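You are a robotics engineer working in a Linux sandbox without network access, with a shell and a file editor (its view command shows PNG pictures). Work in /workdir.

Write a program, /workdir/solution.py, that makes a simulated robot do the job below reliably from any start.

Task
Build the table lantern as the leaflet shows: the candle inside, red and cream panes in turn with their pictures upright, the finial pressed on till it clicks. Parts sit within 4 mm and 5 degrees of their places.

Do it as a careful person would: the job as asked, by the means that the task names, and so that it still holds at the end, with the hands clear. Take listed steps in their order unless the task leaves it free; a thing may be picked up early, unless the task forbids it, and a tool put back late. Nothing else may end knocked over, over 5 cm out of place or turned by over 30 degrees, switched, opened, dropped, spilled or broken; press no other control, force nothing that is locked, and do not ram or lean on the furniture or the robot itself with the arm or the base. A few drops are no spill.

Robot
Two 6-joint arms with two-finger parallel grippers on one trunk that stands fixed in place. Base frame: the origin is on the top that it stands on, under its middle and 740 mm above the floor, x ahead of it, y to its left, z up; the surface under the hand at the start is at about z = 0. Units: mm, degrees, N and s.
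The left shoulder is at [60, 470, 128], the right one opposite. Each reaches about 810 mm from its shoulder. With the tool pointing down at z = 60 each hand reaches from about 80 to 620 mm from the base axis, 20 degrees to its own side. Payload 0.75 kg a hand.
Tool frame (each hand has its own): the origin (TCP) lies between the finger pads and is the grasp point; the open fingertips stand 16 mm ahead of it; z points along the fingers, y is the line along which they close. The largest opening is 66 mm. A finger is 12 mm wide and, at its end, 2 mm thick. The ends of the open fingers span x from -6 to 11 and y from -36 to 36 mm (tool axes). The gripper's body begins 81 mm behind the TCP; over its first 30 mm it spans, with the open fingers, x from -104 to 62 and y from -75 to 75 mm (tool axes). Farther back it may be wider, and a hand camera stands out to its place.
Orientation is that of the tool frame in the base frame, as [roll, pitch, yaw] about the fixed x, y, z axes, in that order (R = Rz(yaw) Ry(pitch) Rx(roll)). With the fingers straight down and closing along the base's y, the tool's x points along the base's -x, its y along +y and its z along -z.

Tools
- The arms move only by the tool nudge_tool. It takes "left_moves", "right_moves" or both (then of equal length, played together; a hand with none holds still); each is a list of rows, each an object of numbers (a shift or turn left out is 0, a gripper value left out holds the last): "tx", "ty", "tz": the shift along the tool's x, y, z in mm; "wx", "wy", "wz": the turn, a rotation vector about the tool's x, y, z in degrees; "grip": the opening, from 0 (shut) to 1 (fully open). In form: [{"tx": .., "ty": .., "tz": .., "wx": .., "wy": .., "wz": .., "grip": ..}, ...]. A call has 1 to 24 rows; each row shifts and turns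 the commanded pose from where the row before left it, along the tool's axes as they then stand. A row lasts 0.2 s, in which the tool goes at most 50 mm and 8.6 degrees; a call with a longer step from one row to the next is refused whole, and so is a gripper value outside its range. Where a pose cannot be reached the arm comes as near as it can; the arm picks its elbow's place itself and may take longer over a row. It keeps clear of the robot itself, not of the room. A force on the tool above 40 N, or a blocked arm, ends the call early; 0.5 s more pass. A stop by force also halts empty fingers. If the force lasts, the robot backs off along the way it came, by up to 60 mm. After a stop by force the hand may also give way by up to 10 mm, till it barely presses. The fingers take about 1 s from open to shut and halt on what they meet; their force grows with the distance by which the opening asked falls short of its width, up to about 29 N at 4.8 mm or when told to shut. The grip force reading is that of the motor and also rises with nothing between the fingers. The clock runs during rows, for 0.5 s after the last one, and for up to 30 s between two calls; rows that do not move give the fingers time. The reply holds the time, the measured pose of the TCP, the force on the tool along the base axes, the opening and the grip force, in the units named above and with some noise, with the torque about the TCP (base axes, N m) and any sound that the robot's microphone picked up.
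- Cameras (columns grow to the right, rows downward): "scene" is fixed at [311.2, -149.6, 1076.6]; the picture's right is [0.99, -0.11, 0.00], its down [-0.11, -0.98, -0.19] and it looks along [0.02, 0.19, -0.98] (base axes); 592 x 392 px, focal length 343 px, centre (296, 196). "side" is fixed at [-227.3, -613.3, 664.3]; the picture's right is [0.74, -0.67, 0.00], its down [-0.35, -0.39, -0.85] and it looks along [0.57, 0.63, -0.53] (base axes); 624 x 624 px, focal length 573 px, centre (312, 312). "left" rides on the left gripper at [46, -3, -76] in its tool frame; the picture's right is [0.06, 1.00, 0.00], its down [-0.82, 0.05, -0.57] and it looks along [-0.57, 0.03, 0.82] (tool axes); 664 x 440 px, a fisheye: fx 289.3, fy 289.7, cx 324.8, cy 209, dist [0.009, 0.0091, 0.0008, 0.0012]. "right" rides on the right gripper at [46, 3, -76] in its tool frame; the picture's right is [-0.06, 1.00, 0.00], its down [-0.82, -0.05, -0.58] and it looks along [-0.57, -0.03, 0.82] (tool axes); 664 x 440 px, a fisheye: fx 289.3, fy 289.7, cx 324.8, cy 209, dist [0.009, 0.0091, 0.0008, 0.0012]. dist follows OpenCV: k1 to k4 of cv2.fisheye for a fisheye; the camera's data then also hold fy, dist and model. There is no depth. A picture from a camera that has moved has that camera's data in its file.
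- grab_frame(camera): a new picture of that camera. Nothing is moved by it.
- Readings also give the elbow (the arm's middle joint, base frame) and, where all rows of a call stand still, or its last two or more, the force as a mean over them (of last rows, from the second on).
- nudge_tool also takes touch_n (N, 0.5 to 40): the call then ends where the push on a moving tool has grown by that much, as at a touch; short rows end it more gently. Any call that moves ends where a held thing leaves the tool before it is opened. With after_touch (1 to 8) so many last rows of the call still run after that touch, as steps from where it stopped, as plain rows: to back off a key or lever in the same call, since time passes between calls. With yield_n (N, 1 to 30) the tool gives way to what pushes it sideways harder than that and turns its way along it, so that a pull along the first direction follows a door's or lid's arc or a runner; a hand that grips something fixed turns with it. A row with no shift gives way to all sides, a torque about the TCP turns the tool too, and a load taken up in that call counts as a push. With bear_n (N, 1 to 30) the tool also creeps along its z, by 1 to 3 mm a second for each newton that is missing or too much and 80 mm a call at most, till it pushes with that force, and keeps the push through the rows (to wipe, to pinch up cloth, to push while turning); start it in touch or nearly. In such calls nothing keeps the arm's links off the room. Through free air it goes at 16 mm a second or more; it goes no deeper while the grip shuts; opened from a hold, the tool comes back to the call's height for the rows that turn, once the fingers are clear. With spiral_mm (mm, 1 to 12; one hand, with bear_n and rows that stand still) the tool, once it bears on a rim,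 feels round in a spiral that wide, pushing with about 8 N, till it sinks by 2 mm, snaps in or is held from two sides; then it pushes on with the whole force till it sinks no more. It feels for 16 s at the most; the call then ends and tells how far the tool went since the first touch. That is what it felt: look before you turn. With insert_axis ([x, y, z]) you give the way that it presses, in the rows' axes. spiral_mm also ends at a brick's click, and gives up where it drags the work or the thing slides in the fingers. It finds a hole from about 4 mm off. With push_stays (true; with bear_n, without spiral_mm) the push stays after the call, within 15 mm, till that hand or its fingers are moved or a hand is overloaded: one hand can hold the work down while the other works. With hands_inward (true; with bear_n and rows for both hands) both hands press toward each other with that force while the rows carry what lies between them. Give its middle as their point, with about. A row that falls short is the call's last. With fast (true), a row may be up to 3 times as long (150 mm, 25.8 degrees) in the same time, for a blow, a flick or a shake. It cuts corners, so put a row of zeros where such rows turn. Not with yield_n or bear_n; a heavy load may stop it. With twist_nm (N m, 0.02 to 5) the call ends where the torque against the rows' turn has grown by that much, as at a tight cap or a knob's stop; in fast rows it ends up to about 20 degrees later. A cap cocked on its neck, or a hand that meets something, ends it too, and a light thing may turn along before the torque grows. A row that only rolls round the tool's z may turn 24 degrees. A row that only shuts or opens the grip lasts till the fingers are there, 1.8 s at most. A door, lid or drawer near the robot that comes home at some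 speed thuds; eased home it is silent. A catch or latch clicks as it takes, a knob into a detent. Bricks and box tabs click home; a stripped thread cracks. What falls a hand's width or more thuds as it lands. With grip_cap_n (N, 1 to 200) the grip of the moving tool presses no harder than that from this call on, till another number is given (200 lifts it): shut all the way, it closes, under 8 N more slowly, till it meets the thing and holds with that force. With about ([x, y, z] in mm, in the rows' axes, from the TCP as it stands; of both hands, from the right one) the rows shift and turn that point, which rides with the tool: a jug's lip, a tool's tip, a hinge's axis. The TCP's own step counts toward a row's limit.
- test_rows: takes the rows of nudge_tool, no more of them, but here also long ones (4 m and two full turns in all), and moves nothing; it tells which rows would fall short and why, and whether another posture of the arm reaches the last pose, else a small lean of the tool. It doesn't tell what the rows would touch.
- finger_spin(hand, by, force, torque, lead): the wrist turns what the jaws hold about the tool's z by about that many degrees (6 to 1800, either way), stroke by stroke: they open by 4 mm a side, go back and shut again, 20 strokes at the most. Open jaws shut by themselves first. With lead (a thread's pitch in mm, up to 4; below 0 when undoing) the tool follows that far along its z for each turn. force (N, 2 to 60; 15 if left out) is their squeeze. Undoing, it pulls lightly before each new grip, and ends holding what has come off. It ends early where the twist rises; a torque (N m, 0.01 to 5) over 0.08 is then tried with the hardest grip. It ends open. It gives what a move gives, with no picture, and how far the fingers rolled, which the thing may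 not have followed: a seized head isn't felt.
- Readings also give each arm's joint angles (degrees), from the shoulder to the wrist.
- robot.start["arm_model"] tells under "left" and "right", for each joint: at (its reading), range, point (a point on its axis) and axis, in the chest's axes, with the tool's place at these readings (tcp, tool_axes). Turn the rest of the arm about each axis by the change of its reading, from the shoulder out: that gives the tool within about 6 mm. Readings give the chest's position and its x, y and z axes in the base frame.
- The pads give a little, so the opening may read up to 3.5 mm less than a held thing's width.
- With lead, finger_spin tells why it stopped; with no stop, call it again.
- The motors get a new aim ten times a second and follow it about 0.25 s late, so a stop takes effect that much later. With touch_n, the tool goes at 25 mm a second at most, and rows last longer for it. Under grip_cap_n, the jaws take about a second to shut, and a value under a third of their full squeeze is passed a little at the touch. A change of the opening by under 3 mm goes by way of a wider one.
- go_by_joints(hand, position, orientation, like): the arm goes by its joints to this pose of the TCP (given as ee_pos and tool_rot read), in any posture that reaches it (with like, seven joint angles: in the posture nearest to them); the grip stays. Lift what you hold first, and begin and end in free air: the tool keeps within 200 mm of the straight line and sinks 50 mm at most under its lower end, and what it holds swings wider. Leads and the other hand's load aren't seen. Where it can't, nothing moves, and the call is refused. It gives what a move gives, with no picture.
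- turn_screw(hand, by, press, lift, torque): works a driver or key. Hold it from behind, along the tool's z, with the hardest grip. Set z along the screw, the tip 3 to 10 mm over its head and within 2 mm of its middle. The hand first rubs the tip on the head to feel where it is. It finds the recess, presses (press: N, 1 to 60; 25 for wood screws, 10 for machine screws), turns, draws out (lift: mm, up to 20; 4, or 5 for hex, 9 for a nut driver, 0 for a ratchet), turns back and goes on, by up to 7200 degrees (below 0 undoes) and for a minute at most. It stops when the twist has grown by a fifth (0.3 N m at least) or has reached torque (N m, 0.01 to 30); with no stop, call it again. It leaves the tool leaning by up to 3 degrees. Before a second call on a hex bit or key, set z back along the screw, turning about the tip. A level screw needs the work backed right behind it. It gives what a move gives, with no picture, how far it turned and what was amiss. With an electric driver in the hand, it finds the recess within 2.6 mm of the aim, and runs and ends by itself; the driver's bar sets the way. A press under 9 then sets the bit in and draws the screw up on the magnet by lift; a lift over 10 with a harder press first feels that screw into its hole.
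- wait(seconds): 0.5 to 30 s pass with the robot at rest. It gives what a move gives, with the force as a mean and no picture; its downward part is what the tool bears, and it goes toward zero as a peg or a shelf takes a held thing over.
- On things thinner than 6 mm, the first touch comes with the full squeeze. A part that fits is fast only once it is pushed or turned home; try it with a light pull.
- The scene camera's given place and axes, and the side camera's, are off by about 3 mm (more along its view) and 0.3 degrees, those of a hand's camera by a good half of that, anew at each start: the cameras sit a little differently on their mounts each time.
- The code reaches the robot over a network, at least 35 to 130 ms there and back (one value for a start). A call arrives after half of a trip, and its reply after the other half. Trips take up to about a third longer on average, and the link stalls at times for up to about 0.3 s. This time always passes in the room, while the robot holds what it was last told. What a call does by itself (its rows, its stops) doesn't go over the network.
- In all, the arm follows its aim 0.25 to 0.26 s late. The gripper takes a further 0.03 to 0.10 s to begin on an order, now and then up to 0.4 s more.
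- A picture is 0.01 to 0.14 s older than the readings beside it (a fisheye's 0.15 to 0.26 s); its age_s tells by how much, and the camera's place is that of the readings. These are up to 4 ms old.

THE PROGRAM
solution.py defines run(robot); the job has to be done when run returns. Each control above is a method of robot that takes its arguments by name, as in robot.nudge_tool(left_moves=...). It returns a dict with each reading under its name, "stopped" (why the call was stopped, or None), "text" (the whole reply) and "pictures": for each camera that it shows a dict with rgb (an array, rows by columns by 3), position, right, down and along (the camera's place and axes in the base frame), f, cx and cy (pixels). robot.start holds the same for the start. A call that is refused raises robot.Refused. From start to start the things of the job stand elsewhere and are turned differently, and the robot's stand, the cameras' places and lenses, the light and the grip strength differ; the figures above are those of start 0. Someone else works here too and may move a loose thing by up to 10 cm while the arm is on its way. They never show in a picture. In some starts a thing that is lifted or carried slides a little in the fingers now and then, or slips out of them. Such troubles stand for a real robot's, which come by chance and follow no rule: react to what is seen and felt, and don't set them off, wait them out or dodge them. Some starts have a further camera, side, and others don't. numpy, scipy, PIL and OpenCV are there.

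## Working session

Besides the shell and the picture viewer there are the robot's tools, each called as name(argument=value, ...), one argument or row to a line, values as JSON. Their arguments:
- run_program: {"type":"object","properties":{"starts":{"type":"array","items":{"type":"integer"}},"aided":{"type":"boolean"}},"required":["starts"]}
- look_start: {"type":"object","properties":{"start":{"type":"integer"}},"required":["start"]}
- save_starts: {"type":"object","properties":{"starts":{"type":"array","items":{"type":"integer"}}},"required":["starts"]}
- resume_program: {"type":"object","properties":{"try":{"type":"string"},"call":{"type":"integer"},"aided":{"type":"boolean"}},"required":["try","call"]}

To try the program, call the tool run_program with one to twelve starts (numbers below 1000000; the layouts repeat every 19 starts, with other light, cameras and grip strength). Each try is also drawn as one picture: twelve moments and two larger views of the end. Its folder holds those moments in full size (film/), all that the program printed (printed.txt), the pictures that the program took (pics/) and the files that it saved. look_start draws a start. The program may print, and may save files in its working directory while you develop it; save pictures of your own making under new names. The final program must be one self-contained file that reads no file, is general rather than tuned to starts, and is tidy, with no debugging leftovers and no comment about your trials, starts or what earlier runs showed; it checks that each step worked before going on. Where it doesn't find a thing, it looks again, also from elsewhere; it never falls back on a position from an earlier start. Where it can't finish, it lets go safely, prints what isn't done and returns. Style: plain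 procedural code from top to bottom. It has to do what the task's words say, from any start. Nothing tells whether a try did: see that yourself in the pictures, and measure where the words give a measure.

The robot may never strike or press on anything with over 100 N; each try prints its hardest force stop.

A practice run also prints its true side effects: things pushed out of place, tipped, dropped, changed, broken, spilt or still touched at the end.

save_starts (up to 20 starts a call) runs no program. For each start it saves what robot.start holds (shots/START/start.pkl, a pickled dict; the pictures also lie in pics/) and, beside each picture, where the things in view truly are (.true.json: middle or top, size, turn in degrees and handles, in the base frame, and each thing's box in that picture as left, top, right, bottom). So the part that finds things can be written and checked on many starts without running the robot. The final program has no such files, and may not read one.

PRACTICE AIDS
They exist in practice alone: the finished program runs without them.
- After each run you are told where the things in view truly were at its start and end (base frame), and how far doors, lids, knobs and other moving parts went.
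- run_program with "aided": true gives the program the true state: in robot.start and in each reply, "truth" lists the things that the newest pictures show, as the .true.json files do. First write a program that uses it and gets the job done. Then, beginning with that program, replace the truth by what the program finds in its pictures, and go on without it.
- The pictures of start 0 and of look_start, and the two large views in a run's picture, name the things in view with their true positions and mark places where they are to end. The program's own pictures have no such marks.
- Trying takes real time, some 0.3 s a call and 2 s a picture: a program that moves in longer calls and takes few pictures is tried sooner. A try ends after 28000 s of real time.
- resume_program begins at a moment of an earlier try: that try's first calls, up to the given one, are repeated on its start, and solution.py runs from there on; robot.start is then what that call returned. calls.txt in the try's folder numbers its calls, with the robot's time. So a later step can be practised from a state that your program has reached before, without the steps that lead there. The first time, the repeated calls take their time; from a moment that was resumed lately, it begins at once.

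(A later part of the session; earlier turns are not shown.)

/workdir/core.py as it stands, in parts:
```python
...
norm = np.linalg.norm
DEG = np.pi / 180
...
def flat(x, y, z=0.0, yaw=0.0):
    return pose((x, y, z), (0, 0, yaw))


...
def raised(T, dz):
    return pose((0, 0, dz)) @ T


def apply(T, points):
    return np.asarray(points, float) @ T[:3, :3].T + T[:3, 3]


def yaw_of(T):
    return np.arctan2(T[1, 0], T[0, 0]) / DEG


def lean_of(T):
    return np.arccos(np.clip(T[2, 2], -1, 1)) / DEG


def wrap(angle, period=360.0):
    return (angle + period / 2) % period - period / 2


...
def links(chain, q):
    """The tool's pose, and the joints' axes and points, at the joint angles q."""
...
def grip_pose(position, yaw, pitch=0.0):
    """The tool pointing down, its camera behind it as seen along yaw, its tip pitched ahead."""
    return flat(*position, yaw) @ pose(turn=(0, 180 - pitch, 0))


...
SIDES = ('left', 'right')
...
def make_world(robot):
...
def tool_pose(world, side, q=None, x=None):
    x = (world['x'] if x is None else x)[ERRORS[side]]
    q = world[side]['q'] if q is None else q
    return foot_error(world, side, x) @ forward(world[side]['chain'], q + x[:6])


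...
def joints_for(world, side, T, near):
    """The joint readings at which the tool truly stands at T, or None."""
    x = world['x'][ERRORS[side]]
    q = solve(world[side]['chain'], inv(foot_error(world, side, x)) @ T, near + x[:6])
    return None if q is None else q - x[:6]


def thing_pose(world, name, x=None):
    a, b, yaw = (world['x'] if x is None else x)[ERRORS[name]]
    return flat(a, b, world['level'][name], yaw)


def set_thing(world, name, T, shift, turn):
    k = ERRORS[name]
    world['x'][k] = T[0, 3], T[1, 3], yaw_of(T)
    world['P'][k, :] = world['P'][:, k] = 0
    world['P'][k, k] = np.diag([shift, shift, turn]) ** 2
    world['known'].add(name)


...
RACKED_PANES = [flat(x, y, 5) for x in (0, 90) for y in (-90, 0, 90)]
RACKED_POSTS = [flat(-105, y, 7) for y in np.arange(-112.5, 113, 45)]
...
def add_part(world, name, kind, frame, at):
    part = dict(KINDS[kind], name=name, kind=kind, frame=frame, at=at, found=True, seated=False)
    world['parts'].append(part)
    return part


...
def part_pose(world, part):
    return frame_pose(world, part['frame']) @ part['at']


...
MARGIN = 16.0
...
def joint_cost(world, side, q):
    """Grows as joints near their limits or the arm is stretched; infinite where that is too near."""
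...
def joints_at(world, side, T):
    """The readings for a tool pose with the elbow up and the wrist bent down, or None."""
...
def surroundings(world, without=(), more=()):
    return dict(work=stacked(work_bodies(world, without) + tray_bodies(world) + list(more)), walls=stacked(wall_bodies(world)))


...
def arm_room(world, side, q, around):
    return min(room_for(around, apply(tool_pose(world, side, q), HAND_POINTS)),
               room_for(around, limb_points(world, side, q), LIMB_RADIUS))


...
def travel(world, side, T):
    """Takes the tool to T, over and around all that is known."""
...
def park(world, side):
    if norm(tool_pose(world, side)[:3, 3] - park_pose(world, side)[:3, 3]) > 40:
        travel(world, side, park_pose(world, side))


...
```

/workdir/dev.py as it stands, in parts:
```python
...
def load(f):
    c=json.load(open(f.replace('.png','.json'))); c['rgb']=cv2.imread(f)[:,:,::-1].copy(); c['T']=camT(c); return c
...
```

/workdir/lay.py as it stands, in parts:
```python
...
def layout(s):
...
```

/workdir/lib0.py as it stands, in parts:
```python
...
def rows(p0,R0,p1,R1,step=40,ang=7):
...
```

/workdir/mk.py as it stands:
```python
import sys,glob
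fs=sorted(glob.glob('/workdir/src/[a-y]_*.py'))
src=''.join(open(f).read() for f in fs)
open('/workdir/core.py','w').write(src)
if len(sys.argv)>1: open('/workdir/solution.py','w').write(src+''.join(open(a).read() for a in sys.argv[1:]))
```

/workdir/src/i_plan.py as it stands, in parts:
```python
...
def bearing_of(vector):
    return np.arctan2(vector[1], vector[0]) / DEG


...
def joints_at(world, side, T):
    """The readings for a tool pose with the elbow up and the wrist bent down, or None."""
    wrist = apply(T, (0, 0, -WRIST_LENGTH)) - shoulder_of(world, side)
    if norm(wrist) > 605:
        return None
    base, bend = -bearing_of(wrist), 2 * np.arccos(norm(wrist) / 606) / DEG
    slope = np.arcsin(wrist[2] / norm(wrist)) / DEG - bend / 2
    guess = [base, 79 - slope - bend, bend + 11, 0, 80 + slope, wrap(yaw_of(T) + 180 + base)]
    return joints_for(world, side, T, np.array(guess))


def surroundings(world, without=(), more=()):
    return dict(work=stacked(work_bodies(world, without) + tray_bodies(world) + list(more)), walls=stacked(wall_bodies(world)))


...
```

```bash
            rehearse(world, plan['side'], part, turned(seat, plan['second']) @ plan['grasp'])
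        take(world, plan['side'], part, plan['grasp'], plan['first'])
    side, world['sounds'] = part['frame'], ''
    poses = [thing_pose(world, 'plinth') @ turned(seat, yaw) @ inv(part['at']) for yaw in part['turns']]
    seat = turned(seat, part['turns'][easiest(world, side, poses, approach_height(part, seat), surroundings(world))[1]])
    if not lower_into(world, side, part, 'plinth', seat):
        locate(world, 'plinth')
        raise Trouble('the plinth was not where it had been')
    if part['kind'] == 'finial':
        press_home(world, side, part)
    let_go(world, side, part, 'plinth', seat)
    if part['kind'] == 'roof':
        world['outline']['plinth'] = lambda eye: placed_edges(ROOF_SEAT, roof_outline(eye - ROOF_SEAT[:3, 3]))
        loosen(world, 'plinth', 1.5, 1)
    view = hand_view(world, side)
    base = see(world, view, 'plinth')
    T = see_part(world, view, part, part_pose(world, part), (1, 1, 3), (1.5, 1.5, 0.01))
    miss = None if T is None else motion(inv((thing_pose(world, 'plinth') if base is None else base) @ seat) @ T)
    print(part['name'], 'sits off by', miss)
    part['seated'] = True


def rehearse(world, side, part, grasp):
    """Looks at the lantern from where the hand will be when the roof hides it."""
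    park(world, other(side))
    for height in (70, part['depth'] + 6):
        (travel if height > 50 else straight)(world, side, raised(thing_pose(world, 'plinth') @ grasp, height))
        if see(world, hand_view(world, side), 'plinth') is None:
            locate(world, 'plinth')
            raise Trouble('the plinth was not where it had been')


# ---------------------------------------------------------------- making room

def reach_excess(world, places, left, right, trunk):
    """By how much places of the plinth are too far from either shoulder or too near the trunk."""
    away = [norm(places - shoulder_of(world, side)[:2], axis=-1) for side in SIDES]
    return np.maximum(np.maximum(away[0] - left, away[1] - right), trunk - norm(places, axis=-1))


def off_line(points, a, b):
    """The distances of points from the lines from a to b."""
    run = b - a
    share = np.clip(((points - a) * run).sum(-1) / np.maximum((run * run).sum(-1), 1e-6), 0, 1)
    return norm(points - a - share[..., None] * run, axis=-1)


def building_place(world):
    """The nearest place for the plinth at which both arms can work all around it."""
    here = thing_pose(world, 'plinth')[:2, 3]
    if reach_excess(world, here, 508, 568, 172) <= 0:
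        return here
    places = MAP_POINTS[::2, ::2].reshape(-1, 2)
    places = places[norm(places - here, axis=1) < 130]
    rims = distances(stacked(tray_bodies(world) + wall_bodies(world)), np.c_[places, np.full(len(places), 6)])
    cost = norm(places - here, axis=1) + 8 * np.maximum(reach_excess(world, places, 498, 558, 185), 0) \
        + 20 * np.maximum(FLANGE_RADIUS + 10 - rims, 0)
    for name in ('candle', 'finial'):
        cost += 60 * (off_line(part_pose(world, part_named(world, name))[:2, 3], here, places) < FLANGE_RADIUS + 28)
    return places[cost.argmin()]


def set_aside(world, part, keep_off):
    """Stands the candle or the finial on a free spot away from the line keep_off."""
    here = part_pose(world, part)[:2, 3]
    places = MAP_POINTS[48:240:6, 70:-70:6].reshape(-1, 2)
    bodies = work_bodies(world, [part['name']]) + tray_bodies(world) + wall_bodies(world)
    room = distances(stacked(bodies), np.c_[places, np.full(len(places), 6)])
    good = (room > 50) & (off_line(places, *keep_off) > 190) & (norm(places, axis=1) > 160)
    for place in sorted(places[good], key=lambda place: norm(place - here))[:30:3]:
        spot = flat(*place, level_at(world, place))
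        plan = plan_carry(world, part, spot, 50)
        if plan['cost'] < 3:
            side, spot = plan['side'], turned(spot, plan['second'])
            take(world, side, part, plan['grasp'], plan['first'])
            return set_down(world, side, part, spot)
    raise Trouble('there is no free spot for the %s' % part['name'])


def set_down(world, side, part, spot):
    travel(world, side, raised(spot, 30) @ inv(part['at']))
    look_past(world, side, part, None)
    straight(world, side, raised(spot, 6) @ inv(part['at']), 8)
    straight(world, side, raised(spot, -3) @ inv(part['at']), 2, mover=go_on)
    T = part_pose(world, part)
    let_go(world, side, part, None, flat(*T[:2, 3], spot[2, 3]))


def drag_plinth(world, place):
    """Pinches the plinth between its well and a flat side, and slides it to the place."""
    plinth, around = thing_pose(world, 'plinth'), surroundings(world)
    pull = np.r_[place - plinth[:2, 3], 0]
    face = wrap(bearing_of(pull) - yaw_of(plinth) - 30, 60)
    face = bearing_of(pull) - yaw_of(plinth) - face
    options = []
    for side in SIDES:
        for turn, yaw, pitch in [(turn, yaw, pitch) for turn in (0, 180) for yaw in (-90, 90) for pitch in (0, 10, 20)]:
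            grasp = flat(0, 0, 0, face + turn) @ grip_pose((45.5, 0, 30), yaw, pitch)
            cost = sum(stance_cost(world, side, pose(share * pull) @ plinth @ grasp, 50, around) for share in (0, 1))
            options.append((cost + pitch / 40 + turn / 360, side, grasp))
    cost, side, grasp = min(options, key=lambda option: option[0])
    if cost == np.inf:
        raise Trouble('neither arm can draw the plinth near')
    park(world, other(side))
    set_grip(world, side, 66)
    travel(world, side, raised(plinth @ grasp, 70))
    plinth = see(world, hand_view(world, side), 'plinth')
    if plinth is None:
        locate(world, 'plinth')
        raise Trouble('the plinth was not where it had been')
    straight(world, side, raised(plinth @ grasp, 24))
    settle(world, side, raised(plinth @ grasp, 18), 1.2, tries=3)
    straight(world, side, plinth @ grasp, 4, mover=go_on)
    set_grip(world, side, 0)
    start = aim = tool_pose(world, side)
    goal = pose(pull) @ start
    for _ in range(4 * (abs(world[side]['opening'] - 51) < 4)):
        aim = moved(aim, np.r_[(goal - tool_pose(world, side))[:2, 3], np.zeros(4)])
        if not drive(world, side, line_path(world, side, [aim], 4), False) or norm((goal - tool_pose(world, side))[:2, 3]) < 5:
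            break
    drive(world, side, [world[side]['q']], False)
    shift = (tool_pose(world, side) - start)[:3, 3] * (1, 1, 0)
    set_thing(world, 'plinth', pose(shift) @ plinth, 5, 4)
    set_grip(world, side, 66)
    rise(world, side, 50)
    if see(world, look_at(world, side, apply(thing_pose(world, 'plinth'), (0, 0, DECK))), 'plinth') is None:
        locate(world, 'plinth')


LANTERN_BODIES = [solid(column(FLANGE_RADIUS, 0, 140, 12)), solid(np.r_[column(EAVE_RADIUS, 140, 146, 12), column(20, 140, 200)])]


def make_room(world):
    """Draws the plinth within reach, and moves the candle or the finial if it is in the way."""
    for name in ('candle', 'finial'):
        if not part_named(world, name)['found']:
            locate(world, name)
    here, place = thing_pose(world, 'plinth')[:2, 3], building_place(world)
    finial = part_named(world, 'finial')
    if norm(place - here) > 0:
        for part in (part_named(world, 'candle'), finial):
            if off_line(part_pose(world, part)[:2, 3], here, place) < FLANGE_RADIUS + 28:
                set_aside(world, part, (here, place))
        drag_plinth(world, place)
    plinth = thing_pose(world, 'plinth')
    if reach_excess(world, plinth[:2, 3], 520, 580, 160) > 0:
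        raise Trouble('the plinth is not within easy reach')
    if plan_carry(world, finial, plinth @ FINIAL_SEAT, 30, [(body, plinth) for body in LANTERN_BODIES[:1]])['cost'] > 4:
        set_aside(world, finial, (plinth[:2, 3], plinth[:2, 3]))


# ---------------------------------------------------------------- the job

def persist(step, world, *arguments, tries=5):
    for left in reversed(range(tries)):
        try:
            return step(world, *arguments)
        except Trouble as trouble:
            print('Trouble: %s.' % trouble)
            if not left:
                raise


def build_order(world):
    """The parts with their seats, in the leaflet's order; within a step the far seats come first."""
    def far_first(seats):
        return sorted(seats, key=lambda seat: -norm((thing_pose(world, 'plinth') @ seat)[:3, 3] - shoulder_of(world, 'left')))

    def near_first(parts):
        return sorted(parts, key=lambda part: part['at'][1, 3])

    panes = [part for part in world['parts'] if part['kind'] == 'pane']
    return [(part_named(world, 'candle'), CANDLE_SEAT),
            *zip(near_first([pane for pane in panes if pane['red']]), far_first(PANE_SEATS[::2])),
            *zip(near_first([pane for pane in panes if not pane['red']]), far_first(PANE_SEATS[1::2])),
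            *zip(near_first([part for part in world['parts'] if part['kind'] == 'post']), far_first(POST_SEATS)),
            (part_named(world, 'roof'), ROOF_SEAT), (part_named(world, 'finial'), FINIAL_SEAT)]


def run(robot):
    world = make_world(robot)
    try:
        survey(world)
        persist(make_room, world)
        for part, seat in build_order(world):
            persist(mount, world, part, seat)
    except Trouble as trouble:
        print('Not done:', trouble)
    for side in SIDES:
        park(world, side)
E
cat > exp/log.py <<'E'


# ---- development logging
import pickle, time, traceback
np.set_printoptions(precision=2, suppress=True, linewidth=200)
LOG = []
STATE = {}
def T_(): return '%6.1f' % STATE['w']['reply']['time']
def _wrap(name, after=None, before=None):
    inner = globals()[name]
    def outer(*a, **k):
        if before: before(*a, **k)
        r = inner(*a, **k)
        if after: after(r, *a, **k)
        return r
    globals()[name] = outer
def _keep(v, w, *a):
    LOG.append(dict(tag=v.get('side', 'scene'), time=w['reply']['time'], v={k: x for k, x in v.items() if k not in ('light', 'ridges', 'rgb', 'tints')},
                    jpg=cv2.imencode('.png', v['rgb'].astype(np.uint8))[1], fits=[], x=w['x'].copy()))
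    v['id'] = len(LOG) - 1
_wrap('make_world', lambda w, r: STATE.update(w=w))
_wrap('hand_view', _keep); _wrap('scene_view', _keep)
def _oname(o): return next((n for n in ('plinth', 'rack', 'roof', 'pane', 'post', 'candle', 'finial') if globals()[n + '_outline'] is o), 'lantern')
def _fit(r, views, o, T, spread, bodies=(), search=True):
    v = views[0]
    LOG[v['id']]['fits'].append(dict(name=_oname(o), T0=T, spread=spread, bodies=bodies, cam=v['T'].copy(), blocks=v['blocks'], r=dict(r)))
    print('     fit', v['id'], _oname(o), '%.2f %d' % (r['share'], r['count']), gap(r['T'], T))
_wrap('fit', _fit)
def _reply(r, w, reply):
    if reply.get('stopped') or reply.get('heard'): print(T_(), '!!', reply.get('stopped'), '|', reply.get('heard'), [reply[s + '_contact_force'] for s in SIDES], [reply[s + '_width'] for s in SIDES])
_wrap('take_reply', _reply)
for _n in ('locate', 'confirm', 'drag_plinth'): _wrap(_n, before=lambda w, *a, _n=_n, **k: print(T_(), _n, *[x for x in a if not isinstance(x, list)]))
for _n in ('mount', 'set_aside'): _wrap(_n, before=lambda w, p, *a, _n=_n, **k: print(T_(), '==', _n, p['name']))
_wrap('plan_carry', lambda r, w, p, *a: print(T_(), ' plan', p['name'], {k: (v if k != 'grasp' else round(lean_of(v @ np.diag([1, -1, -1, 1])))) for k, v in r.items()}))
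_wrap('travel', lambda r, w, s, T: print(T_(), '  travel', s, T[:3, 3].round(), gap(tool_pose(w, s), T)[:3], w[s]['q'].round()))
_wrap('settle', lambda r, w, s, T, tol, point=(0, 0, 0), **k: print(T_(), '  settle', apply(tool_pose(w, s), point) - apply(T, point), gap(tool_pose(w, s), T)[3:]))
_wrap('go_on', lambda r, w, s, path: print(T_(), '  go_on', gap(tool_pose(w, s), tool_pose(w, s, path[-1])), w['reply'][s + '_contact_force']))
_wrap('set_grip', lambda r, w, s, o: print(T_(), '  grip', s, o, w[s]['opening']))
_wrap('survey', lambda r, w: print(T_(), 'survey', w['x'], [(p['name'], part_pose(w, p)[:3, 3]) for p in w['parts'] if p['kind'] != 'post'], w['tray'] if w['tray'] is None else motion(w['tray']), w['leaflet'] if w['leaflet'] is None else motion(w['leaflet'])))
_run = run
def run(robot):
    try: _run(robot)
    except Exception: print(traceback.format_exc())
    finally: pickle.dump(LOG, open('log.pkl', 'wb'))
E
python3 mk.py exp/log.py; python3 -c "import solution"
```

```text
(no output)
```

```bash
cd /workdir; cat > off.py <<'E'
from lay import *
import core
def fake(s,L=None,verbose=False):
    st=pickle.load(open(f'shots/{s}/start.pkl','rb'));L=L or layout(s)
    class R: start=st
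    w=make_world(R);out=[];rows=[0]
    def drive(w,side,path,learning=True): w[side]['q']=np.array(path[-1]);rows[0]+=len(path)+2.5;return True
    def grip(w,side,o):
        if o==0:
            p=min(w['parts'],key=lambda p:norm(apply(part_pose(w,p),p['grip'])-tool_pose(w,side)[:3,3]));o=p['width'] if norm(apply(part_pose(w,p),p['grip'])-tool_pose(w,side)[:3,3])<5 else 52
        w[side]['opening']=o;rows[0]+=10
    def hv(w,side): rows[0]+=4;w['sounds']='click';return dict(tool=tool_pose(w,side),side=side)
    core.drive=drive;core.go_on=drive;core.set_grip=grip;core.hand_view=hv
    core.see=lambda w,v,n,y=0:thing_pose(w,n);core.see_part=lambda w,v,p,T,*a:T
    core.print=lambda *a:None if 'off by' in str(a) else out.append(str(a))
    if not hasattr(core,'pc'): core.pc=core.plan_carry;core.sa=core.set_aside
    def pc(w,p,*a):
        r=core.pc(w,p,*a);out.append('%s%.1f%s'%(p['name'][:2],r['cost'],'' if 'side' not in r else r['side'][0]+'%d'%round(lean_of(r['grasp']@np.diag([1,-1,-1,1])))));return r
    core.plan_carry=pc
    core.set_aside=lambda w,p,k:(out.append('ASIDE'),core.sa(w,p,k))
    for n in('plinth','rack','roof'): set_thing(w,n,L[n],1,1)
    w['tray']=L['rack']@flat(-17,-538);w['leaflet']=L['rack']@flat(160,-250)
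    for k,at in enumerate(RACKED_PANES): add_part(w,'pane%d'%k,'pane','rack',at)['red']=k<3
    for k,at in enumerate(RACKED_POSTS): add_part(w,'post%d'%k,'post','rack',at)
    add_part(w,'roof','roof','roof',np.eye(4))
    for n in('candle','finial'): add_part(w,n,n,None,flat(*L[n][:3,3]))
    for side in SIDES: w[side]['calibrated']=True
    t=time.time()
    try:
        for side in SIDES: park(w,side)
        persist(make_room,w,tries=2);out.append('drag%s'%(thing_pose(w,'plinth')-L['plinth'])[:2,3].round())
        for part,seat in build_order(w): persist(mount,w,part,seat,tries=1)
        for side in SIDES: park(w,side)
    except Trouble as e: out.append('FAIL %s'%e)
    print(s,' '.join(out),'cpu %.0f sim %.0f'%(time.time()-t,rows[0]*.2),flush=True)
if __name__=='__main__':
    for s in map(int,sys.argv[1:]): fake(s)
E
export OMP_NUM_THREADS=1 OPENBLAS_NUM_THREADS=1; (python3 off.py 0 1 2 3 4 5 6 7 8 9 > o1.txt 2>&1 &  python3 off.py 10 11 12 13 14 15 16 17 18 > o2.txt 2>&1; wait); cat o1.txt o2.txt
```

```text
0 fi0.3r10 drag[-102.   43.] ca0.0l10 pa0.3l20 pa0.4l20 pa0.3l20 pa0.4l20 pa0.5l20 pa0.0l20 po0.3l28 po0.2l20 po0.1l20 po0.2l20 po0.2l20 po0.3l20 ro0.0r10 fi0.2r10 cpu 4 sim 496
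1 fi0.0r10 drag[-69.  24.] ca0.6r10 pa0.4l20 pa0.5l20 pa0.3l20 pa0.4l20 pa0.5l20 pa0.1l20 po0.3l28 po0.1l20 po0.1l20 po0.2l20 po0.2l20 po0.3l20 ro0.1r10 fi0.0r10 cpu 4 sim 500
2 ASIDE ca0.7l10 fi2.3r20 drag[-61.  -2.] ca0.0l10 pa0.5l20 pa0.5l20 pa0.2l20 pa0.2l20 pa0.2l20 pa0.2l20 po0.3l20 po0.3l20 po0.2l20 po0.2l20 po0.3l20 po0.4l20 ro0.3r20 fi2.3r20 cpu 5 sim 526
3 fi3.2r20 drag[-39.  19.] ca0.1l10 pa0.4l20 pa0.4l20 pa0.5l20 pa0.5l20 pa0.6l20 pa0.1l20 po0.3l28 po0.2l20 po0.2l20 po0.2l20 po0.3l20 po0.5l20 ro0.1r10 fi3.2r20 cpu 5 sim 500
4 fi0.5r20 drag[-72.   2.] ca0.0l10 pa0.3l20 pa0.6l20 pa0.2l20 pa0.3l20 pa0.5l20 pa0.1l20 po0.3l28 po0.1l20 po0.1l20 po0.2l20 po0.2l20 po0.2l20 ro0.3r20 fi0.6r20 cpu 5 sim 491
5 fi0.7l20 drag[-32.  39.] cainf ('Trouble: neither arm can carry the candle to its place.',) FAIL neither arm can carry the candle to its place cpu 1 sim 26
6 fi0.6r10 drag[-4. 12.] cainf ('Trouble: neither arm can carry the candle to its place.',) FAIL neither arm can carry the candle to its place cpu 1 sim 27
7 fiinf ASIDE fiinf fiinf fiinf fiinf fiinf fiinf fiinf fiinf fiinf fiinf ('Trouble: there is no free spot for the finial.',) fiinf ASIDE fiinf fiinf fiinf fiinf fiinf fiinf fiinf fiinf fiinf fiinf ('Trouble: there is no free spot for the finial.',) FAIL there is no free spot for the finial cpu 5 sim 26
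8 fi4.1r10 ASIDE fiinf fiinf fiinf fiinf fiinf fiinf fiinf fiinf fiinf fiinf ('Trouble: there is no free spot for the finial.',) fi4.1r10 ASIDE fiinf fiinf fiinf fiinf fiinf fiinf fiinf fiinf fiinf fiinf ('Trouble: there is no free spot for the finial.',) FAIL there is no free spot for the finial cpu 9 sim 28
9 fiinf ASIDE fiinf fiinf fiinf fiinf fiinf fiinf fiinf fiinf fiinf fiinf ('Trouble: there is no free spot for the finial.',) fiinf ASIDE fiinf fiinf fiinf fiinf fiinf fiinf fiinf fiinf fiinf fiinf ('Trouble: there is no free spot for the finial.',) FAIL there is no free spot for the finial cpu 10 sim 27
10 fiinf ASIDE fi0.1l10 drag[-110.   17.] ca0.3r10 pa0.6l20 pa0.6l20 pa0.1l20 pa0.3l20 pa0.2l20 pa0.2l20 po0.3l28 po0.3l20 po0.1l20 po0.2l20 po0.2l20 po0.3l20 ro0.1r10 fi0.0l10 cpu 5 sim 535
11 fi2.4l30 drag[0. 0.] ca0.0r10 pa0.3l20 pa0.3l20 pa0.2l20 pa0.1l20 pa0.5l20 pa0.2l20 po0.0l20 po0.1l20 po0.3l20 po0.2l20 po0.3l20 po0.4l20 ro0.1r10 fi2.4l30 cpu 4 sim 484
12 fiinf ASIDE fi0.0r10 drag[-61.  -2.] ca0.3r10 pa0.3l20 pa0.3l20 pa0.4l20 pa0.4l20 pa0.4l20 pa0.0l20 po0.2l20 po0.3l20 po0.2l20 po0.2l20 po0.3l20 po0.4l20 ro0.3r20 fi0.0l10 cpu 5 sim 532
13 fi1.1r0 drag[0. 0.] ca0.0l10 pa0.6l20 pa2.5l30 pa0.6l20 pa0.5l20 pa1.9l30 pa0.1l20 po0.3l28 po0.1l20 po0.3l20 po0.2l20 po0.3l20 po0.5l20 ro0.0r10 fi1.1r0 cpu 5 sim 484
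14 fi0.1l10 drag[0. 0.] ca0.0r10 pa0.3l20 pa0.3l20 pa0.2l20 pa0.1l20 pa0.2l20 pa0.1l20 po0.0l20 po0.1l20 po0.2l20 po0.2l20 po0.3l20 po0.4l20 ro0.0r10 fi0.0l10 cpu 4 sim 480
15 fi0.6l10 drag[0. 0.] ca0.9r10 pa0.3l20 pa0.5l20 pa0.5l20 pa0.1l20 pa0.2l20 pa0.2l20 po0.2l20 po0.2l20 po0.2l20 po0.4l20 po0.5l20 po0.7l20 ro0.3r10 ('Trouble: the right arm cannot reach there.',) FAIL the right arm cannot reach there cpu 4 sim 410
16 fi3.2r20 drag[-43.  -2.] ca0.0r10 pa0.3l20 pa0.3l20 pa0.4l20 pa0.4l20 pa0.4l20 pa0.0l20 po0.3l20 po0.3l20 po0.2l20 po0.2l20 po0.3l20 po0.4l20 ro0.4r20 fi3.2r20 cpu 5 sim 507
17 fiinf ASIDE fi0.8r0 drag[0. 0.] ca0.1l10 pa0.3l20 pa0.4l20 pa0.4l20 pa0.1l20 pa0.3l20 pa0.8l20 po0.0l20 po0.0l20 po0.2l20 po0.3l20 po0.3l20 po0.5l20 ro0.0r10 fi1.6r0 cpu 5 sim 513
18 fi0.4r10 drag[-5. 36.] ca0.1r10 pa0.6l20 pa0.6l20 pa0.2l20 pa0.3l20 pa0.2l20 pa0.2l20 po0.3l28 po0.3l20 po0.1l20 po0.2l20 po0.2l20 po0.3l20 ro0.0r10 fi0.2r10 cpu 4 sim 503
```

```bash
cd /workdir; python3 - <<'E'
from lay import *
for s,n,h in((5,'candle',48),(7,'finial',21),(8,'finial',21),(9,'finial',21)):
    st=pickle.load(open(f'shots/{s}/start.pkl','rb'));L=layout(s)
    class R: start=st
    w=make_world(R);set_thing(w,'rack',L['rack'],1,1);a=surroundings(w);print(s,w['right']['chain']['range'].T, w['right']['chain']['at'])
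    for yaw in range(0,360,45):
        T=grip_pose((*L[n][:2,3],h),yaw,10);q=joints_at(w,'right',T)
        print(yaw,q,joint_cost(w,'right',q),None if q is None else arm_room(w,'right',q,a))
E
```

```text
5 [[-175. -104.    2. -175. -105. -175.]
 [ 175.   70.  178.  175.  126.  175.]] [ 0.09 -3.77 99.19  0.08 85.47  0.12]
0 [-251.03    1.09  126.32  -11.33   56.38 -244.49] inf 68.838715
45 [-251.37   -3.33  131.74  -12.08   47.77 -288.58] inf 65.06122
90 [-255.75   -6.21  135.05   -3.68   41.57   16.74] inf 55.48422
135 [-261.42   -5.33  134.05    8.56   43.56  -42.28] inf 69.763535
180 [-264.14   -1.41  129.43   12.67   51.64  -92.04] inf 68.83873
225 [-262.76    2.79  124.12    9.12   59.54 -132.88] inf 53.00533
270 [-258.74    5.05  121.11    2.16   63.62 -169.91] inf 68.71513
315 [-254.14    4.39  122.     -5.45   62.43 -206.29] inf 53.005337
7 [[-175. -104.    2. -175. -105. -175.]
 [ 175.   70.  178.  175.  126.  175.]] [ 0.11 -3.76 99.18 -0.15 85.43  0.03]
0 [-247.18  -14.33  150.28  -12.26   48.61 -238.73] inf 178.83871
45 [-247.12  -19.89  155.01  -13.86   41.95 -282.06] inf 171.56364
90 [ -74.3  -141.52  158.03   21.19  172.58  216.46] inf 165.4837
135 [ -84.16 -142.01  157.13  -40.62  170.35  101.01] inf 160.46928
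180 [ -88.23 -143.61  152.99  -48.09  166.58   44.45] inf 165.03076
225 [-265.59  -12.4   148.45    9.75   50.87 -137.24] inf 157.60266
270 [-259.31   -9.91  145.96    2.28   53.76 -170.85] inf 169.33813
315 [-252.28  -10.61  146.68   -5.69   52.94 -203.53] inf 157.60266
8 [[-175. -104.    2. -175. -105. -175.]
 [ 175.   70.  178.  175.  126.  175.]] [ 64.48  48.67  14.14   0.07 117.53  64.19]
0 [ 84.55 -18.53 153.99 -14.21  44.48  94.7 ] inf 184.83858
45 [ 79.79 -23.79 157.95  -9.22  38.    41.65] inf 189.94139
90 [ 69.56 -24.62 158.52   5.77  36.9  -24.8 ] inf 180.04169
135 [ 62.79 -20.09 155.23  14.06  42.65 277.59] inf 177.56352
180 [ 63.43 -14.52 150.52  11.81  49.09 235.27] inf 192.41704
225 [ 68.9  -10.99 147.13   5.04  53.08 200.53] inf 184.34554
270 [ 76.08 -10.56 146.69  -2.95  53.57 168.02] inf 183.16023
315 [ 82.29 -13.31 149.4  -10.26  50.44 134.27] 1.1117043716140023 180.28879
9 [[-175. -104.    2. -175. -105. -175.]
 [ 175.   70.  178.  175.  126.  175.]] [ 0.15 -3.78 99.18 -0.06 85.44 -0.15]
0 [ -88.16 -133.26  100.34  -18.04  213.92 -103.3 ] inf -3.996727
45 [ -89.5  -135.63  106.67  -11.94  216.58 -144.63] inf -0.23335838
90 [ -93.11 -136.49  109.04    0.88  217.4  -182.41] inf 6.3372746
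135 [ 83.47  19.36 106.04  10.36  48.84 301.99] inf -11.012995
180 [ 82.49  23.32  99.45  11.53  59.06 256.34] inf 3.6640873
225 [ 84.18  27.03  93.1    6.78  67.75 216.13] inf -0.0070495605
270 [ 87.36  28.4   90.72  -0.47  70.82 177.51] inf -10.059917
315 [ -89.56 -130.65   93.74  -13.82  210.52  -56.14] inf -8.287865
```

```bash
cd /workdir; python3 - <<'E'
s=open('src/i_plan.py').read()
a=s.index("    base, bend = -bearing_of");b=s.index("def surroundings")
s=s[:a]+'''    chain, bend = world[side]['chain'], 2 * np.arccos(norm(wrist) / 606) / DEG
    slope = np.arcsin(wrist[2] / norm(wrist)) / DEG - bend / 2
    guess = np.array([bearing_of(wrist) * chain['axes'][0, 2], 79 - slope - bend, bend + 11, 0, 80 + slope, 0])
    tool, axes, _ = links(chain, guess)
    guess[5] = wrap(yaw_of(T) - yaw_of(tool)) * np.sign(axes[5, 2])
    q = joints_for(world, side, T, guess)
    return None if q is None else wrap(q)


'''+s[b:]
open('src/i_plan.py','w').write(s)
E
python3 mk.py exp/log.py; export OMP_NUM_THREADS=1 OPENBLAS_NUM_THREADS=1; (python3 off.py 0 1 2 3 4 5 6 7 8 9 > o1.txt 2>&1 &  python3 off.py 10 11 12 13 14 15 16 17 18 > o2.txt 2>&1; wait); cat o1.txt o2.txt | sed 's/po[0-9.]*l2[08] //g' | cut -c1-250
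```

```text
0 fi0.3r10 drag[-102.   43.] ca0.0l10 pa0.3l20 pa0.4l20 pa0.3l20 pa0.4l20 pa0.5l20 pa0.0l20 ro0.0r10 fi0.2r10 cpu 4 sim 496
1 fi0.0r10 drag[-69.  24.] ca0.6r10 pa0.4l20 pa0.5l20 pa0.3l20 pa0.4l20 pa0.5l20 pa0.1l20 ro0.1r10 fi0.0r10 cpu 4 sim 503
2 ASIDE ca0.5r30 fi2.3r20 drag[-61.  -2.] ca0.0l10 pa0.5l20 pa0.5l20 pa0.2l20 pa0.2l20 pa0.2l20 pa0.2l20 ro0.3r20 fi2.3r20 cpu 4 sim 528
3 fi2.0r20 drag[-39.  19.] ca0.1r10 pa0.4l20 pa0.4l20 pa0.5l20 pa0.5l20 pa0.6l20 pa0.1l20 ro0.1r10 fi2.0r20 cpu 4 sim 509
4 fi0.5r20 drag[-72.   2.] ca0.0l10 pa0.3l20 pa0.6l20 pa0.2l20 pa0.3l20 pa0.5l20 pa0.1l20 ro0.3r20 fi0.6r20 cpu 4 sim 491
5 fi0.1r10 drag[-32.  39.] ca0.1r10 pa0.4l20 pa0.4l20 pa0.5l20 pa0.5l20 pa0.5l20 pa0.0l20 ro0.0r10 fi0.1r10 cpu 5 sim 511
6 fi0.6r10 drag[-4. 12.] ca0.1r10 pa0.5l20 pa0.7l20 pa0.4l20 pa0.3l20 pa0.6l20 pa0.2l20 ro0.0r10 fi0.5r10 cpu 4 sim 506
7 fi1.4r10 drag[-2. 13.] ca0.7r20 pa0.5l20 pa0.9l20 pa0.7l20 pa0.4l20 pa0.7l20 pa0.2l20 ro0.1r10 fi1.4r10 cpu 4 sim 506
8 fi1.9r10 drag[-10.  29.] ca0.1r10 pa0.4l20 pa0.8l20 pa0.6l20 pa0.4l20 pa0.6l20 pa0.1l20 ro0.0r10 fi1.9r10 cpu 4 sim 512
9 fi1.6r20 drag[-22.  38.] ca0.0r10 pa0.4l20 pa0.6l20 pa0.8l20 pa0.4l20 pa0.6l20 pa0.2l20 ro0.1r10 fi2.7r30 cpu 4 sim 509
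10 fiinf ASIDE fi0.1l10 drag[-110.   17.] ca0.3r10 pa0.6l20 pa0.6l20 pa0.1l20 pa0.3l20 pa0.2l20 pa0.2l20 ro0.1r10 fi0.0l10 cpu 4 sim 535
11 fi0.1r10 drag[0. 0.] ca0.0r10 pa0.3l20 pa0.3l20 pa0.2l20 pa0.1l20 pa0.5l20 pa0.2l20 ro0.0r10 fi0.1r10 cpu 4 sim 483
12 fiinf ASIDE fi0.0r10 drag[-61.  -2.] ca0.3r10 pa0.3l20 pa0.3l20 pa0.4l20 pa0.4l20 pa0.4l20 pa0.0l20 ro0.3r20 fi0.0l10 cpu 4 sim 532
13 fi0.6r10 drag[0. 0.] ca0.0l10 pa0.6l20 pa2.5l30 pa0.6l20 pa0.5l20 pa1.9l30 pa0.1l20 ro0.0r10 fi0.6r10 cpu 4 sim 485
14 fi0.1l10 drag[0. 0.] ca0.0r10 pa0.3l20 pa0.3l20 pa0.2l20 pa0.1l20 pa0.2l20 pa0.1l20 ro0.0r10 fi0.0l10 cpu 4 sim 479
15 fi0.5r10 drag[0. 0.] ca0.9r10 pa0.3l20 pa0.5l20 pa0.5l20 pa0.1l20 pa0.2l20 pa0.2l20 ro0.3r10 ('Trouble: the right arm cannot reach there.',) FAIL the right arm cannot reach there cpu 3 sim 410
16 fi1.6r20 drag[-43.  -2.] ca0.0r10 pa0.3l20 pa0.3l20 pa0.4l20 pa0.4l20 pa0.4l20 pa0.0l20 ro0.4r20 fi1.6r20 cpu 4 sim 508
17 fi0.8r20 drag[0. 0.] ca0.1l10 pa0.3l20 pa0.4l20 pa0.4l20 pa0.1l20 pa0.3l20 pa0.8l20 ro0.0r10 fi0.8r10 cpu 4 sim 483
18 fi0.4r10 drag[-5. 36.] ca0.1r10 pa0.6l20 pa0.6l20 pa0.2l20 pa0.3l20 pa0.2l20 pa0.2l20 ro0.0r10 fi0.2r10 cpu 4 sim 503
```

```bash
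cd /workdir; python3 - <<'E'
s=open('src/k_job.py').read()
s=s.replace("for height in (70, part['depth'] + 6):\n        (travel if height > 50 else straight)(world, side, raised(thing_pose(world, 'plinth') @ grasp, height))",
"for height in (part['depth'] + MARGIN + 2, part['depth'] + 6):\n        travel(world, side, raised(thing_pose(world, 'plinth') @ grasp, height))")
open('src/k_job.py','w').write(s)
E
python3 mk.py exp/log.py; python3 off.py 15 | cut -c1-250
```

```text
15 fi0.5r10 drag[0. 0.] ca0.9r10 pa0.3l20 pa0.5l20 pa0.5l20 pa0.1l20 pa0.2l20 pa0.2l20 po0.2l20 po0.2l20 po0.2l20 po0.4l20 po0.5l20 po0.7l20 ro0.3r10 fi0.6r10 cpu 4 sim 485
```

run_program(
  starts=[14,0],
  aided=true,
)

```text
start 14: the program ran to its end; ended at 158 s after 100 calls; force stops 0; side effects: ln pane5 is still touched; picture: runs/012_start14/film.png
truly, at the start (base frame, mm): lantern plinth middle [184.0, 33.0, 13.0], turned -25.0 degrees; battery candle middle [143.0, -148.0, 38.0], turned 14.0 degrees; lantern post middle [241.0, 422.0, 69.0], turned -90.0 degrees; red pane middle [346.0, 400.0, 62.0], turned -90.0 degrees; lantern post middle [241.0, 377.0, 69.0], turned -90.0 degrees; cream pane middle [436.0, 400.0, 62.0], turned -90.0 degrees; lantern post middle [241.0, 332.0, 69.0], turned -90.0 degrees; red pane middle [346.0, 310.0, 62.0], turned -90.0 degrees; lantern post middle [241.0, 287.0, 69.0], turned -90.0 degrees; cream pane middle [436.0, 310.0, 62.0], turned -90.0 degrees; lantern post middle [241.0, 242.0, 69.0], turned -90.0 degrees; red pane middle [346.0, 220.0, 62.0], turned -90.0 degrees; lantern post middle [241.0, 197.0, 69.0], turned -90.0 degrees; cream pane middle [436.0, 220.0, 62.0], turned -90.0 degrees; lantern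 roof middle [373.0, -230.0, 41.0], turned -90.0 degrees; brass finial middle [388.0, 76.0, 20.0], turned 88.0 degrees
truly, at the end (base frame, mm): lantern plinth middle [184.0, 33.0, 13.0], turned -25.0 degrees; battery candle middle [184.0, 33.0, 48.0], turned 19.0 degrees; lantern post middle [241.0, 422.0, 69.0], turned -90.0 degrees; red pane middle [346.0, 400.0, 62.0], turned -90.0 degrees; lantern post middle [241.0, 377.0, 69.0], turned -90.0 degrees; cream pane middle [436.0, 400.0, 62.0], turned -90.0 degrees; lantern post middle [241.0, 332.0, 69.0], turned -90.0 degrees; red pane middle [346.0, 310.0, 62.0], turned -90.0 degrees; lantern post middle [241.0, 287.0, 69.0], turned -90.0 degrees; cream pane middle [436.0, 310.0, 62.0], turned -90.0 degrees; lantern post middle [241.0, 242.0, 69.0], turned -90.0 degrees; red pane middle [266.0, 462.0, 213.0], turned -92.0 degrees; lantern post middle [241.0, 197.0, 69.0], turned -90.0 degrees; cream pane middle [436.0, 220.0, 62.0], turned -90.0 degrees; lantern roof middle [373.0, -230.0, 41.0], turned -90.0 degrees; brass finial middle [388.0, 76.0, 20.0], turned 88.0 degrees
5 -0.06] [0.4, 1.9, 4.1]
 104.7   go_on [-0.58  0.19 -0.    0.03 -0.31 -0.  ] [1.1, 1.7, 2.6]
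     fit 17 plinth 0.97 190 [ 0.19 -0.19 -0.02 -0.04  0.02  0.01]
     fit 17 candle 0.85 59 [ 0.27 -1.12  0.2  -0.76  0.19 -0.  ]
 107.5   grip right 50 50.6
     fit 18 plinth 0.97 295 [ 0.06 -0.03  0.2   0.04  0.03 -0.02]
     fit 18 candle 0.92 86 [-0.7  -0.16  0.11 -0.31  0.11  0.02]
candle sits off by [-0.44  0.62 -0.06 -0.06  0.35  0.03]
 110.1 == mount red pane 3
 110.1  plan red pane 3 {'cost': np.float64(0.17421263398472386), 'side': 'left', 'grasp': 20, 'first': np.float64(0.0), 'second': np.float64(0.0)}
 115.5   travel right [ 270. -470.  268.] [-3.02  3.14  6.19] [ -2. -36. 114.   4.  90.   3.]
 116.9   grip left 62 62.0
 119.5   travel left [342. 220. 187.] [-2.14  0.79  2.56] [ 50.  -5. 106. -16.  64.  59.]
     fit 19 rack 0.85 189 [-0.11 -0.49  0.23  0.16  0.4   0.08]
     fit 19 pane 0.98 245 [ 0.72  2.98 -1.74 -0.3  -0.51 -0.23]
     fit 20 rack 0.94 105 [-0.61  0.4  -0.24 -0.07  0.04 -0.02]
     fit 20 pane 0.96 246 [ 0.22  2.82 -1.27 -0.35 -0.16 -0.17]
 126.3   settle [ 0.63  0.58 -1.26] [-0.15 -0.11  0.34]
 127.8   grip left 0 48.4
 132.6   travel left [213. -14. 266.] [-0.83 -1.46 -5.76] [76. 18. 61. -6. 79. 23.]
     fit 21 plinth 0.00 0 [0. 0. 0. 0. 0. 0.]
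     fit 21 plinth 0.00 0 [0. 0. 0. 0. 0. 0.]
     fit 21 pane 0.99 255 [-0.31 -0.03  0.17  0.16  0.28  0.06]
 133.7 locate plinth
 138.0   travel left [270. 470. 268.] [-0.51 -1.24  2.99] [  0. -35. 113.   1.  88.   3.]
 138.0 confirm plinth [182.5  27.5]
 142.2   travel right [173. -10. 170.] [-2.52 -1.27  3.67] [75. 12. 86.  2. 67.  4.]
     fit 23 plinth 0.46 35 [ -0.58  -4.17  -1.29  -0.38   0.11 -24.96]
     fit 23 plinth 0.98 350 [-2.25  4.54  0.03 -0.12  0.03 20.12]
     fit 23 plinth 0.98 350 [-2.25  4.54  0.04 -0.12  0.02  5.13]
     fit 23 plinth 0.98 350 [-2.25  4.54  0.03 -0.12  0.01 -9.87]
Trouble: the plinth was not where it had been.
 143.3 == mount red pane 3
Trouble: the left arm was held up (it fell short).
 147.8 == mount red pane 3
Trouble: the left arm was held up (it fell short).
 148.6 == mount red pane 3
Trouble: the left arm was held up (it fell short).
 149.4 == mount red pane 3
Trouble: the left arm was held up (it fell short).
Not done: the left arm was held up (it fell short)
 153.9   travel left [270. 470. 268.] [-1.79 -3.46 -0.46] [  1. -35. 114.   2.  88.   3.]
 157.7   travel right [ 270. -470.  268.] [-2.57  3.38  4.09] [ -1. -36. 114.   4.  91.   3.]

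start 0: the program ran to its end; ended at 246 s after 145 calls; force stops 0; side effects: ln pane5 is still touched; picture: runs/012_start0/film.png
truly, at the start (base frame, mm): lantern plinth middle [362.0, -28.0, 13.0], turned -86.0 degrees; battery candle middle [194.0, -83.0, 38.0], turned 151.0 degrees; lantern post middle [241.0, 372.0, 69.0], turned -90.0 degrees; red pane middle [346.0, 350.0, 62.0], turned -90.0 degrees; lantern post middle [241.0, 327.0, 69.0], turned -90.0 degrees; cream pane middle [436.0, 350.0, 62.0], turned -90.0 degrees; lantern post middle [241.0, 282.0, 69.0], turned -90.0 degrees; red pane middle [346.0, 260.0, 62.0], turned -90.0 degrees; lantern post middle [241.0, 237.0, 69.0], turned -90.0 degrees; cream pane middle [436.0, 260.0, 62.0], turned -90.0 degrees; lantern post middle [241.0, 192.0, 69.0], turned -90.0 degrees; red pane middle [346.0, 170.0, 62.0], turned -90.0 degrees; lantern post middle [241.0, 147.0, 69.0], turned -90.0 degrees; cream pane middle [436.0, 170.0, 62.0], turned -90.0 degrees; lantern roof middle [352.0, -305.0, 41.0], turned -93.0 degrees; brass finial middle [193.0, -185.0, 25.0], turned 65.0 degrees
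truly, at the end (base frame, mm): lantern plinth middle [261.0, 23.0, 13.0], turned -84.0 degrees; battery candle middle [260.0, 23.0, 48.0], turned 142.0 degrees; lantern post middle [241.0, 373.0, 69.0], turned -90.0 degrees; red pane middle [346.0, 350.0, 62.0], turned -90.0 degrees; lantern post middle [241.0, 328.0, 69.0], turned -90.0 degrees; cream pane middle [436.0, 350.0, 62.0], turned -90.0 degrees; lantern post middle [241.0, 283.0, 69.0], turned -90.0 degrees; red pane middle [346.0, 260.0, 62.0], turned -90.0 degrees; lantern post middle [241.0, 238.0, 69.0], turned -90.0 degrees; cream pane middle [436.0, 260.0, 62.0], turned -90.0 degrees; lantern post middle [241.0, 193.0, 69.0], turned -90.0 degrees; red pane middle [266.0, 466.0, 208.0], turned -92.0 degrees; lantern post middle [240.0, 148.0, 69.0], turned -90.0 degrees; cream pane middle [435.0, 170.0, 62.0], turned -90.0 degrees; lantern roof middle [352.0, -305.0, 41.0], turned -93.0 degrees; brass finial middle [193.0, -185.0, 25.0], turned 65.0 degrees
.08  0.11] [0.6, 1.0, 3.1]
 190.2   go_on [-0.39 -0.03  0.46  0.05 -0.12  0.18] [0.9, 1.0, 3.0]
     fit 25 plinth 0.96 189 [-0.08  0.28 -0.03 -0.04  0.17 -0.02]
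     fit 25 candle 0.84 61 [-1.73  0.77  0.3  -0.27  0.42 -0.  ]
 193.3   grip right 50 50.6
     fit 26 plinth 0.97 287 [-0.1  -0.09  0.33 -0.08  0.1  -0.08]
     fit 26 candle 0.88 86 [-0.28 -0.28  0.1  -0.04  0.1   0.  ]
candle sits off by [-0.29  0.03 -0.17  0.03 -0.01  0.06]
 196.1 == mount red pane 3
 196.1  plan red pane 3 {'cost': np.float64(0.32754428820128123), 'side': 'left', 'grasp': 20, 'first': np.float64(0.0), 'second': np.float64(0.0)}
 201.3   travel right [ 270. -470.  268.] [-2.38 -1.16  1.88] [ -2. -35. 114.   4.  90.  -3.]
 202.8   grip left 62 62.0
 205.7   travel left [345. 166. 187.] [-2.65  1.87  3.26] [ 56.   2.  97. -19.  68.  62.]
     fit 27 rack 0.86 175 [-0.02  1.97 -0.13  0.11  0.25 -0.01]
     fit 27 pane 0.97 245 [ 1.02  2.6  -1.38 -0.01 -0.78 -0.11]
     fit 28 rack 0.80 121 [-0.26  0.62 -0.16  0.02  0.02 -0.13]
     fit 28 pane 0.95 245 [ 0.51  2.1  -1.31 -0.01 -0.21 -0.18]
 213.1   settle [0.58 0.38 0.38] [-0.23  0.08 -0.13]
 214.7   grip left 0 48.4
 219.9   travel left [294. -25. 268.] [-1.29 -2.57 -2.88] [67. 29. 44. -6. 87. 14.]
     fit 29 plinth 0.00 0 [0. 0. 0. 0. 0. 0.]
     fit 29 plinth 0.00 0 [0. 0. 0. 0. 0. 0.]
     fit 29 pane 0.99 258 [-0.13  0.44  0.38  0.1   0.5   0.25]
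 221.1 locate plinth
 225.6   travel left [270. 470. 268.] [-1.38 -0.2   2.59] [  0. -35. 114.  -1.  89.   2.]
 225.6 confirm plinth [262.5  17.5]
 230.1   travel right [248. -18. 170.] [-2.62  1.05  1.91] [67. 15. 82.  3. 67. -2.]
     fit 31 plinth 0.98 345 [ -3.11   4.7    0.32   0.01  -0.01 -24.31]
     fit 31 plinth 0.98 347 [-3.1   4.71  0.32 -0.01 -0.03 20.67]
     fit 31 plinth 0.98 347 [-3.11  4.71  0.32 -0.   -0.02  5.68]
     fit 31 plinth 0.98 347 [-3.1   4.71  0.32  0.01 -0.02 -9.32]
Trouble: the plinth was not where it had been.
 231.2 == mount red pane 3
Trouble: the left arm was held up (it fell short).
 235.6 == mount red pane 3
Trouble: the left arm was held up (it fell short).
 236.5 == mount red pane 3
Trouble: the left arm was held up (it fell short).
 237.6 == mount red pane 3
Trouble: the left arm was held up (it fell short).
Not done: the left arm was held up (it fell short)
 242.2   travel left [270. 470. 268.] [ 5.96 -5.08 -1.52] [  3. -33. 113.  -2.  89.   3.]
 245.9   travel right [ 270. -470.  268.] [-1.13 -1.63 -2.68] [ -2. -35. 115.   4.  89.  -3.]
```

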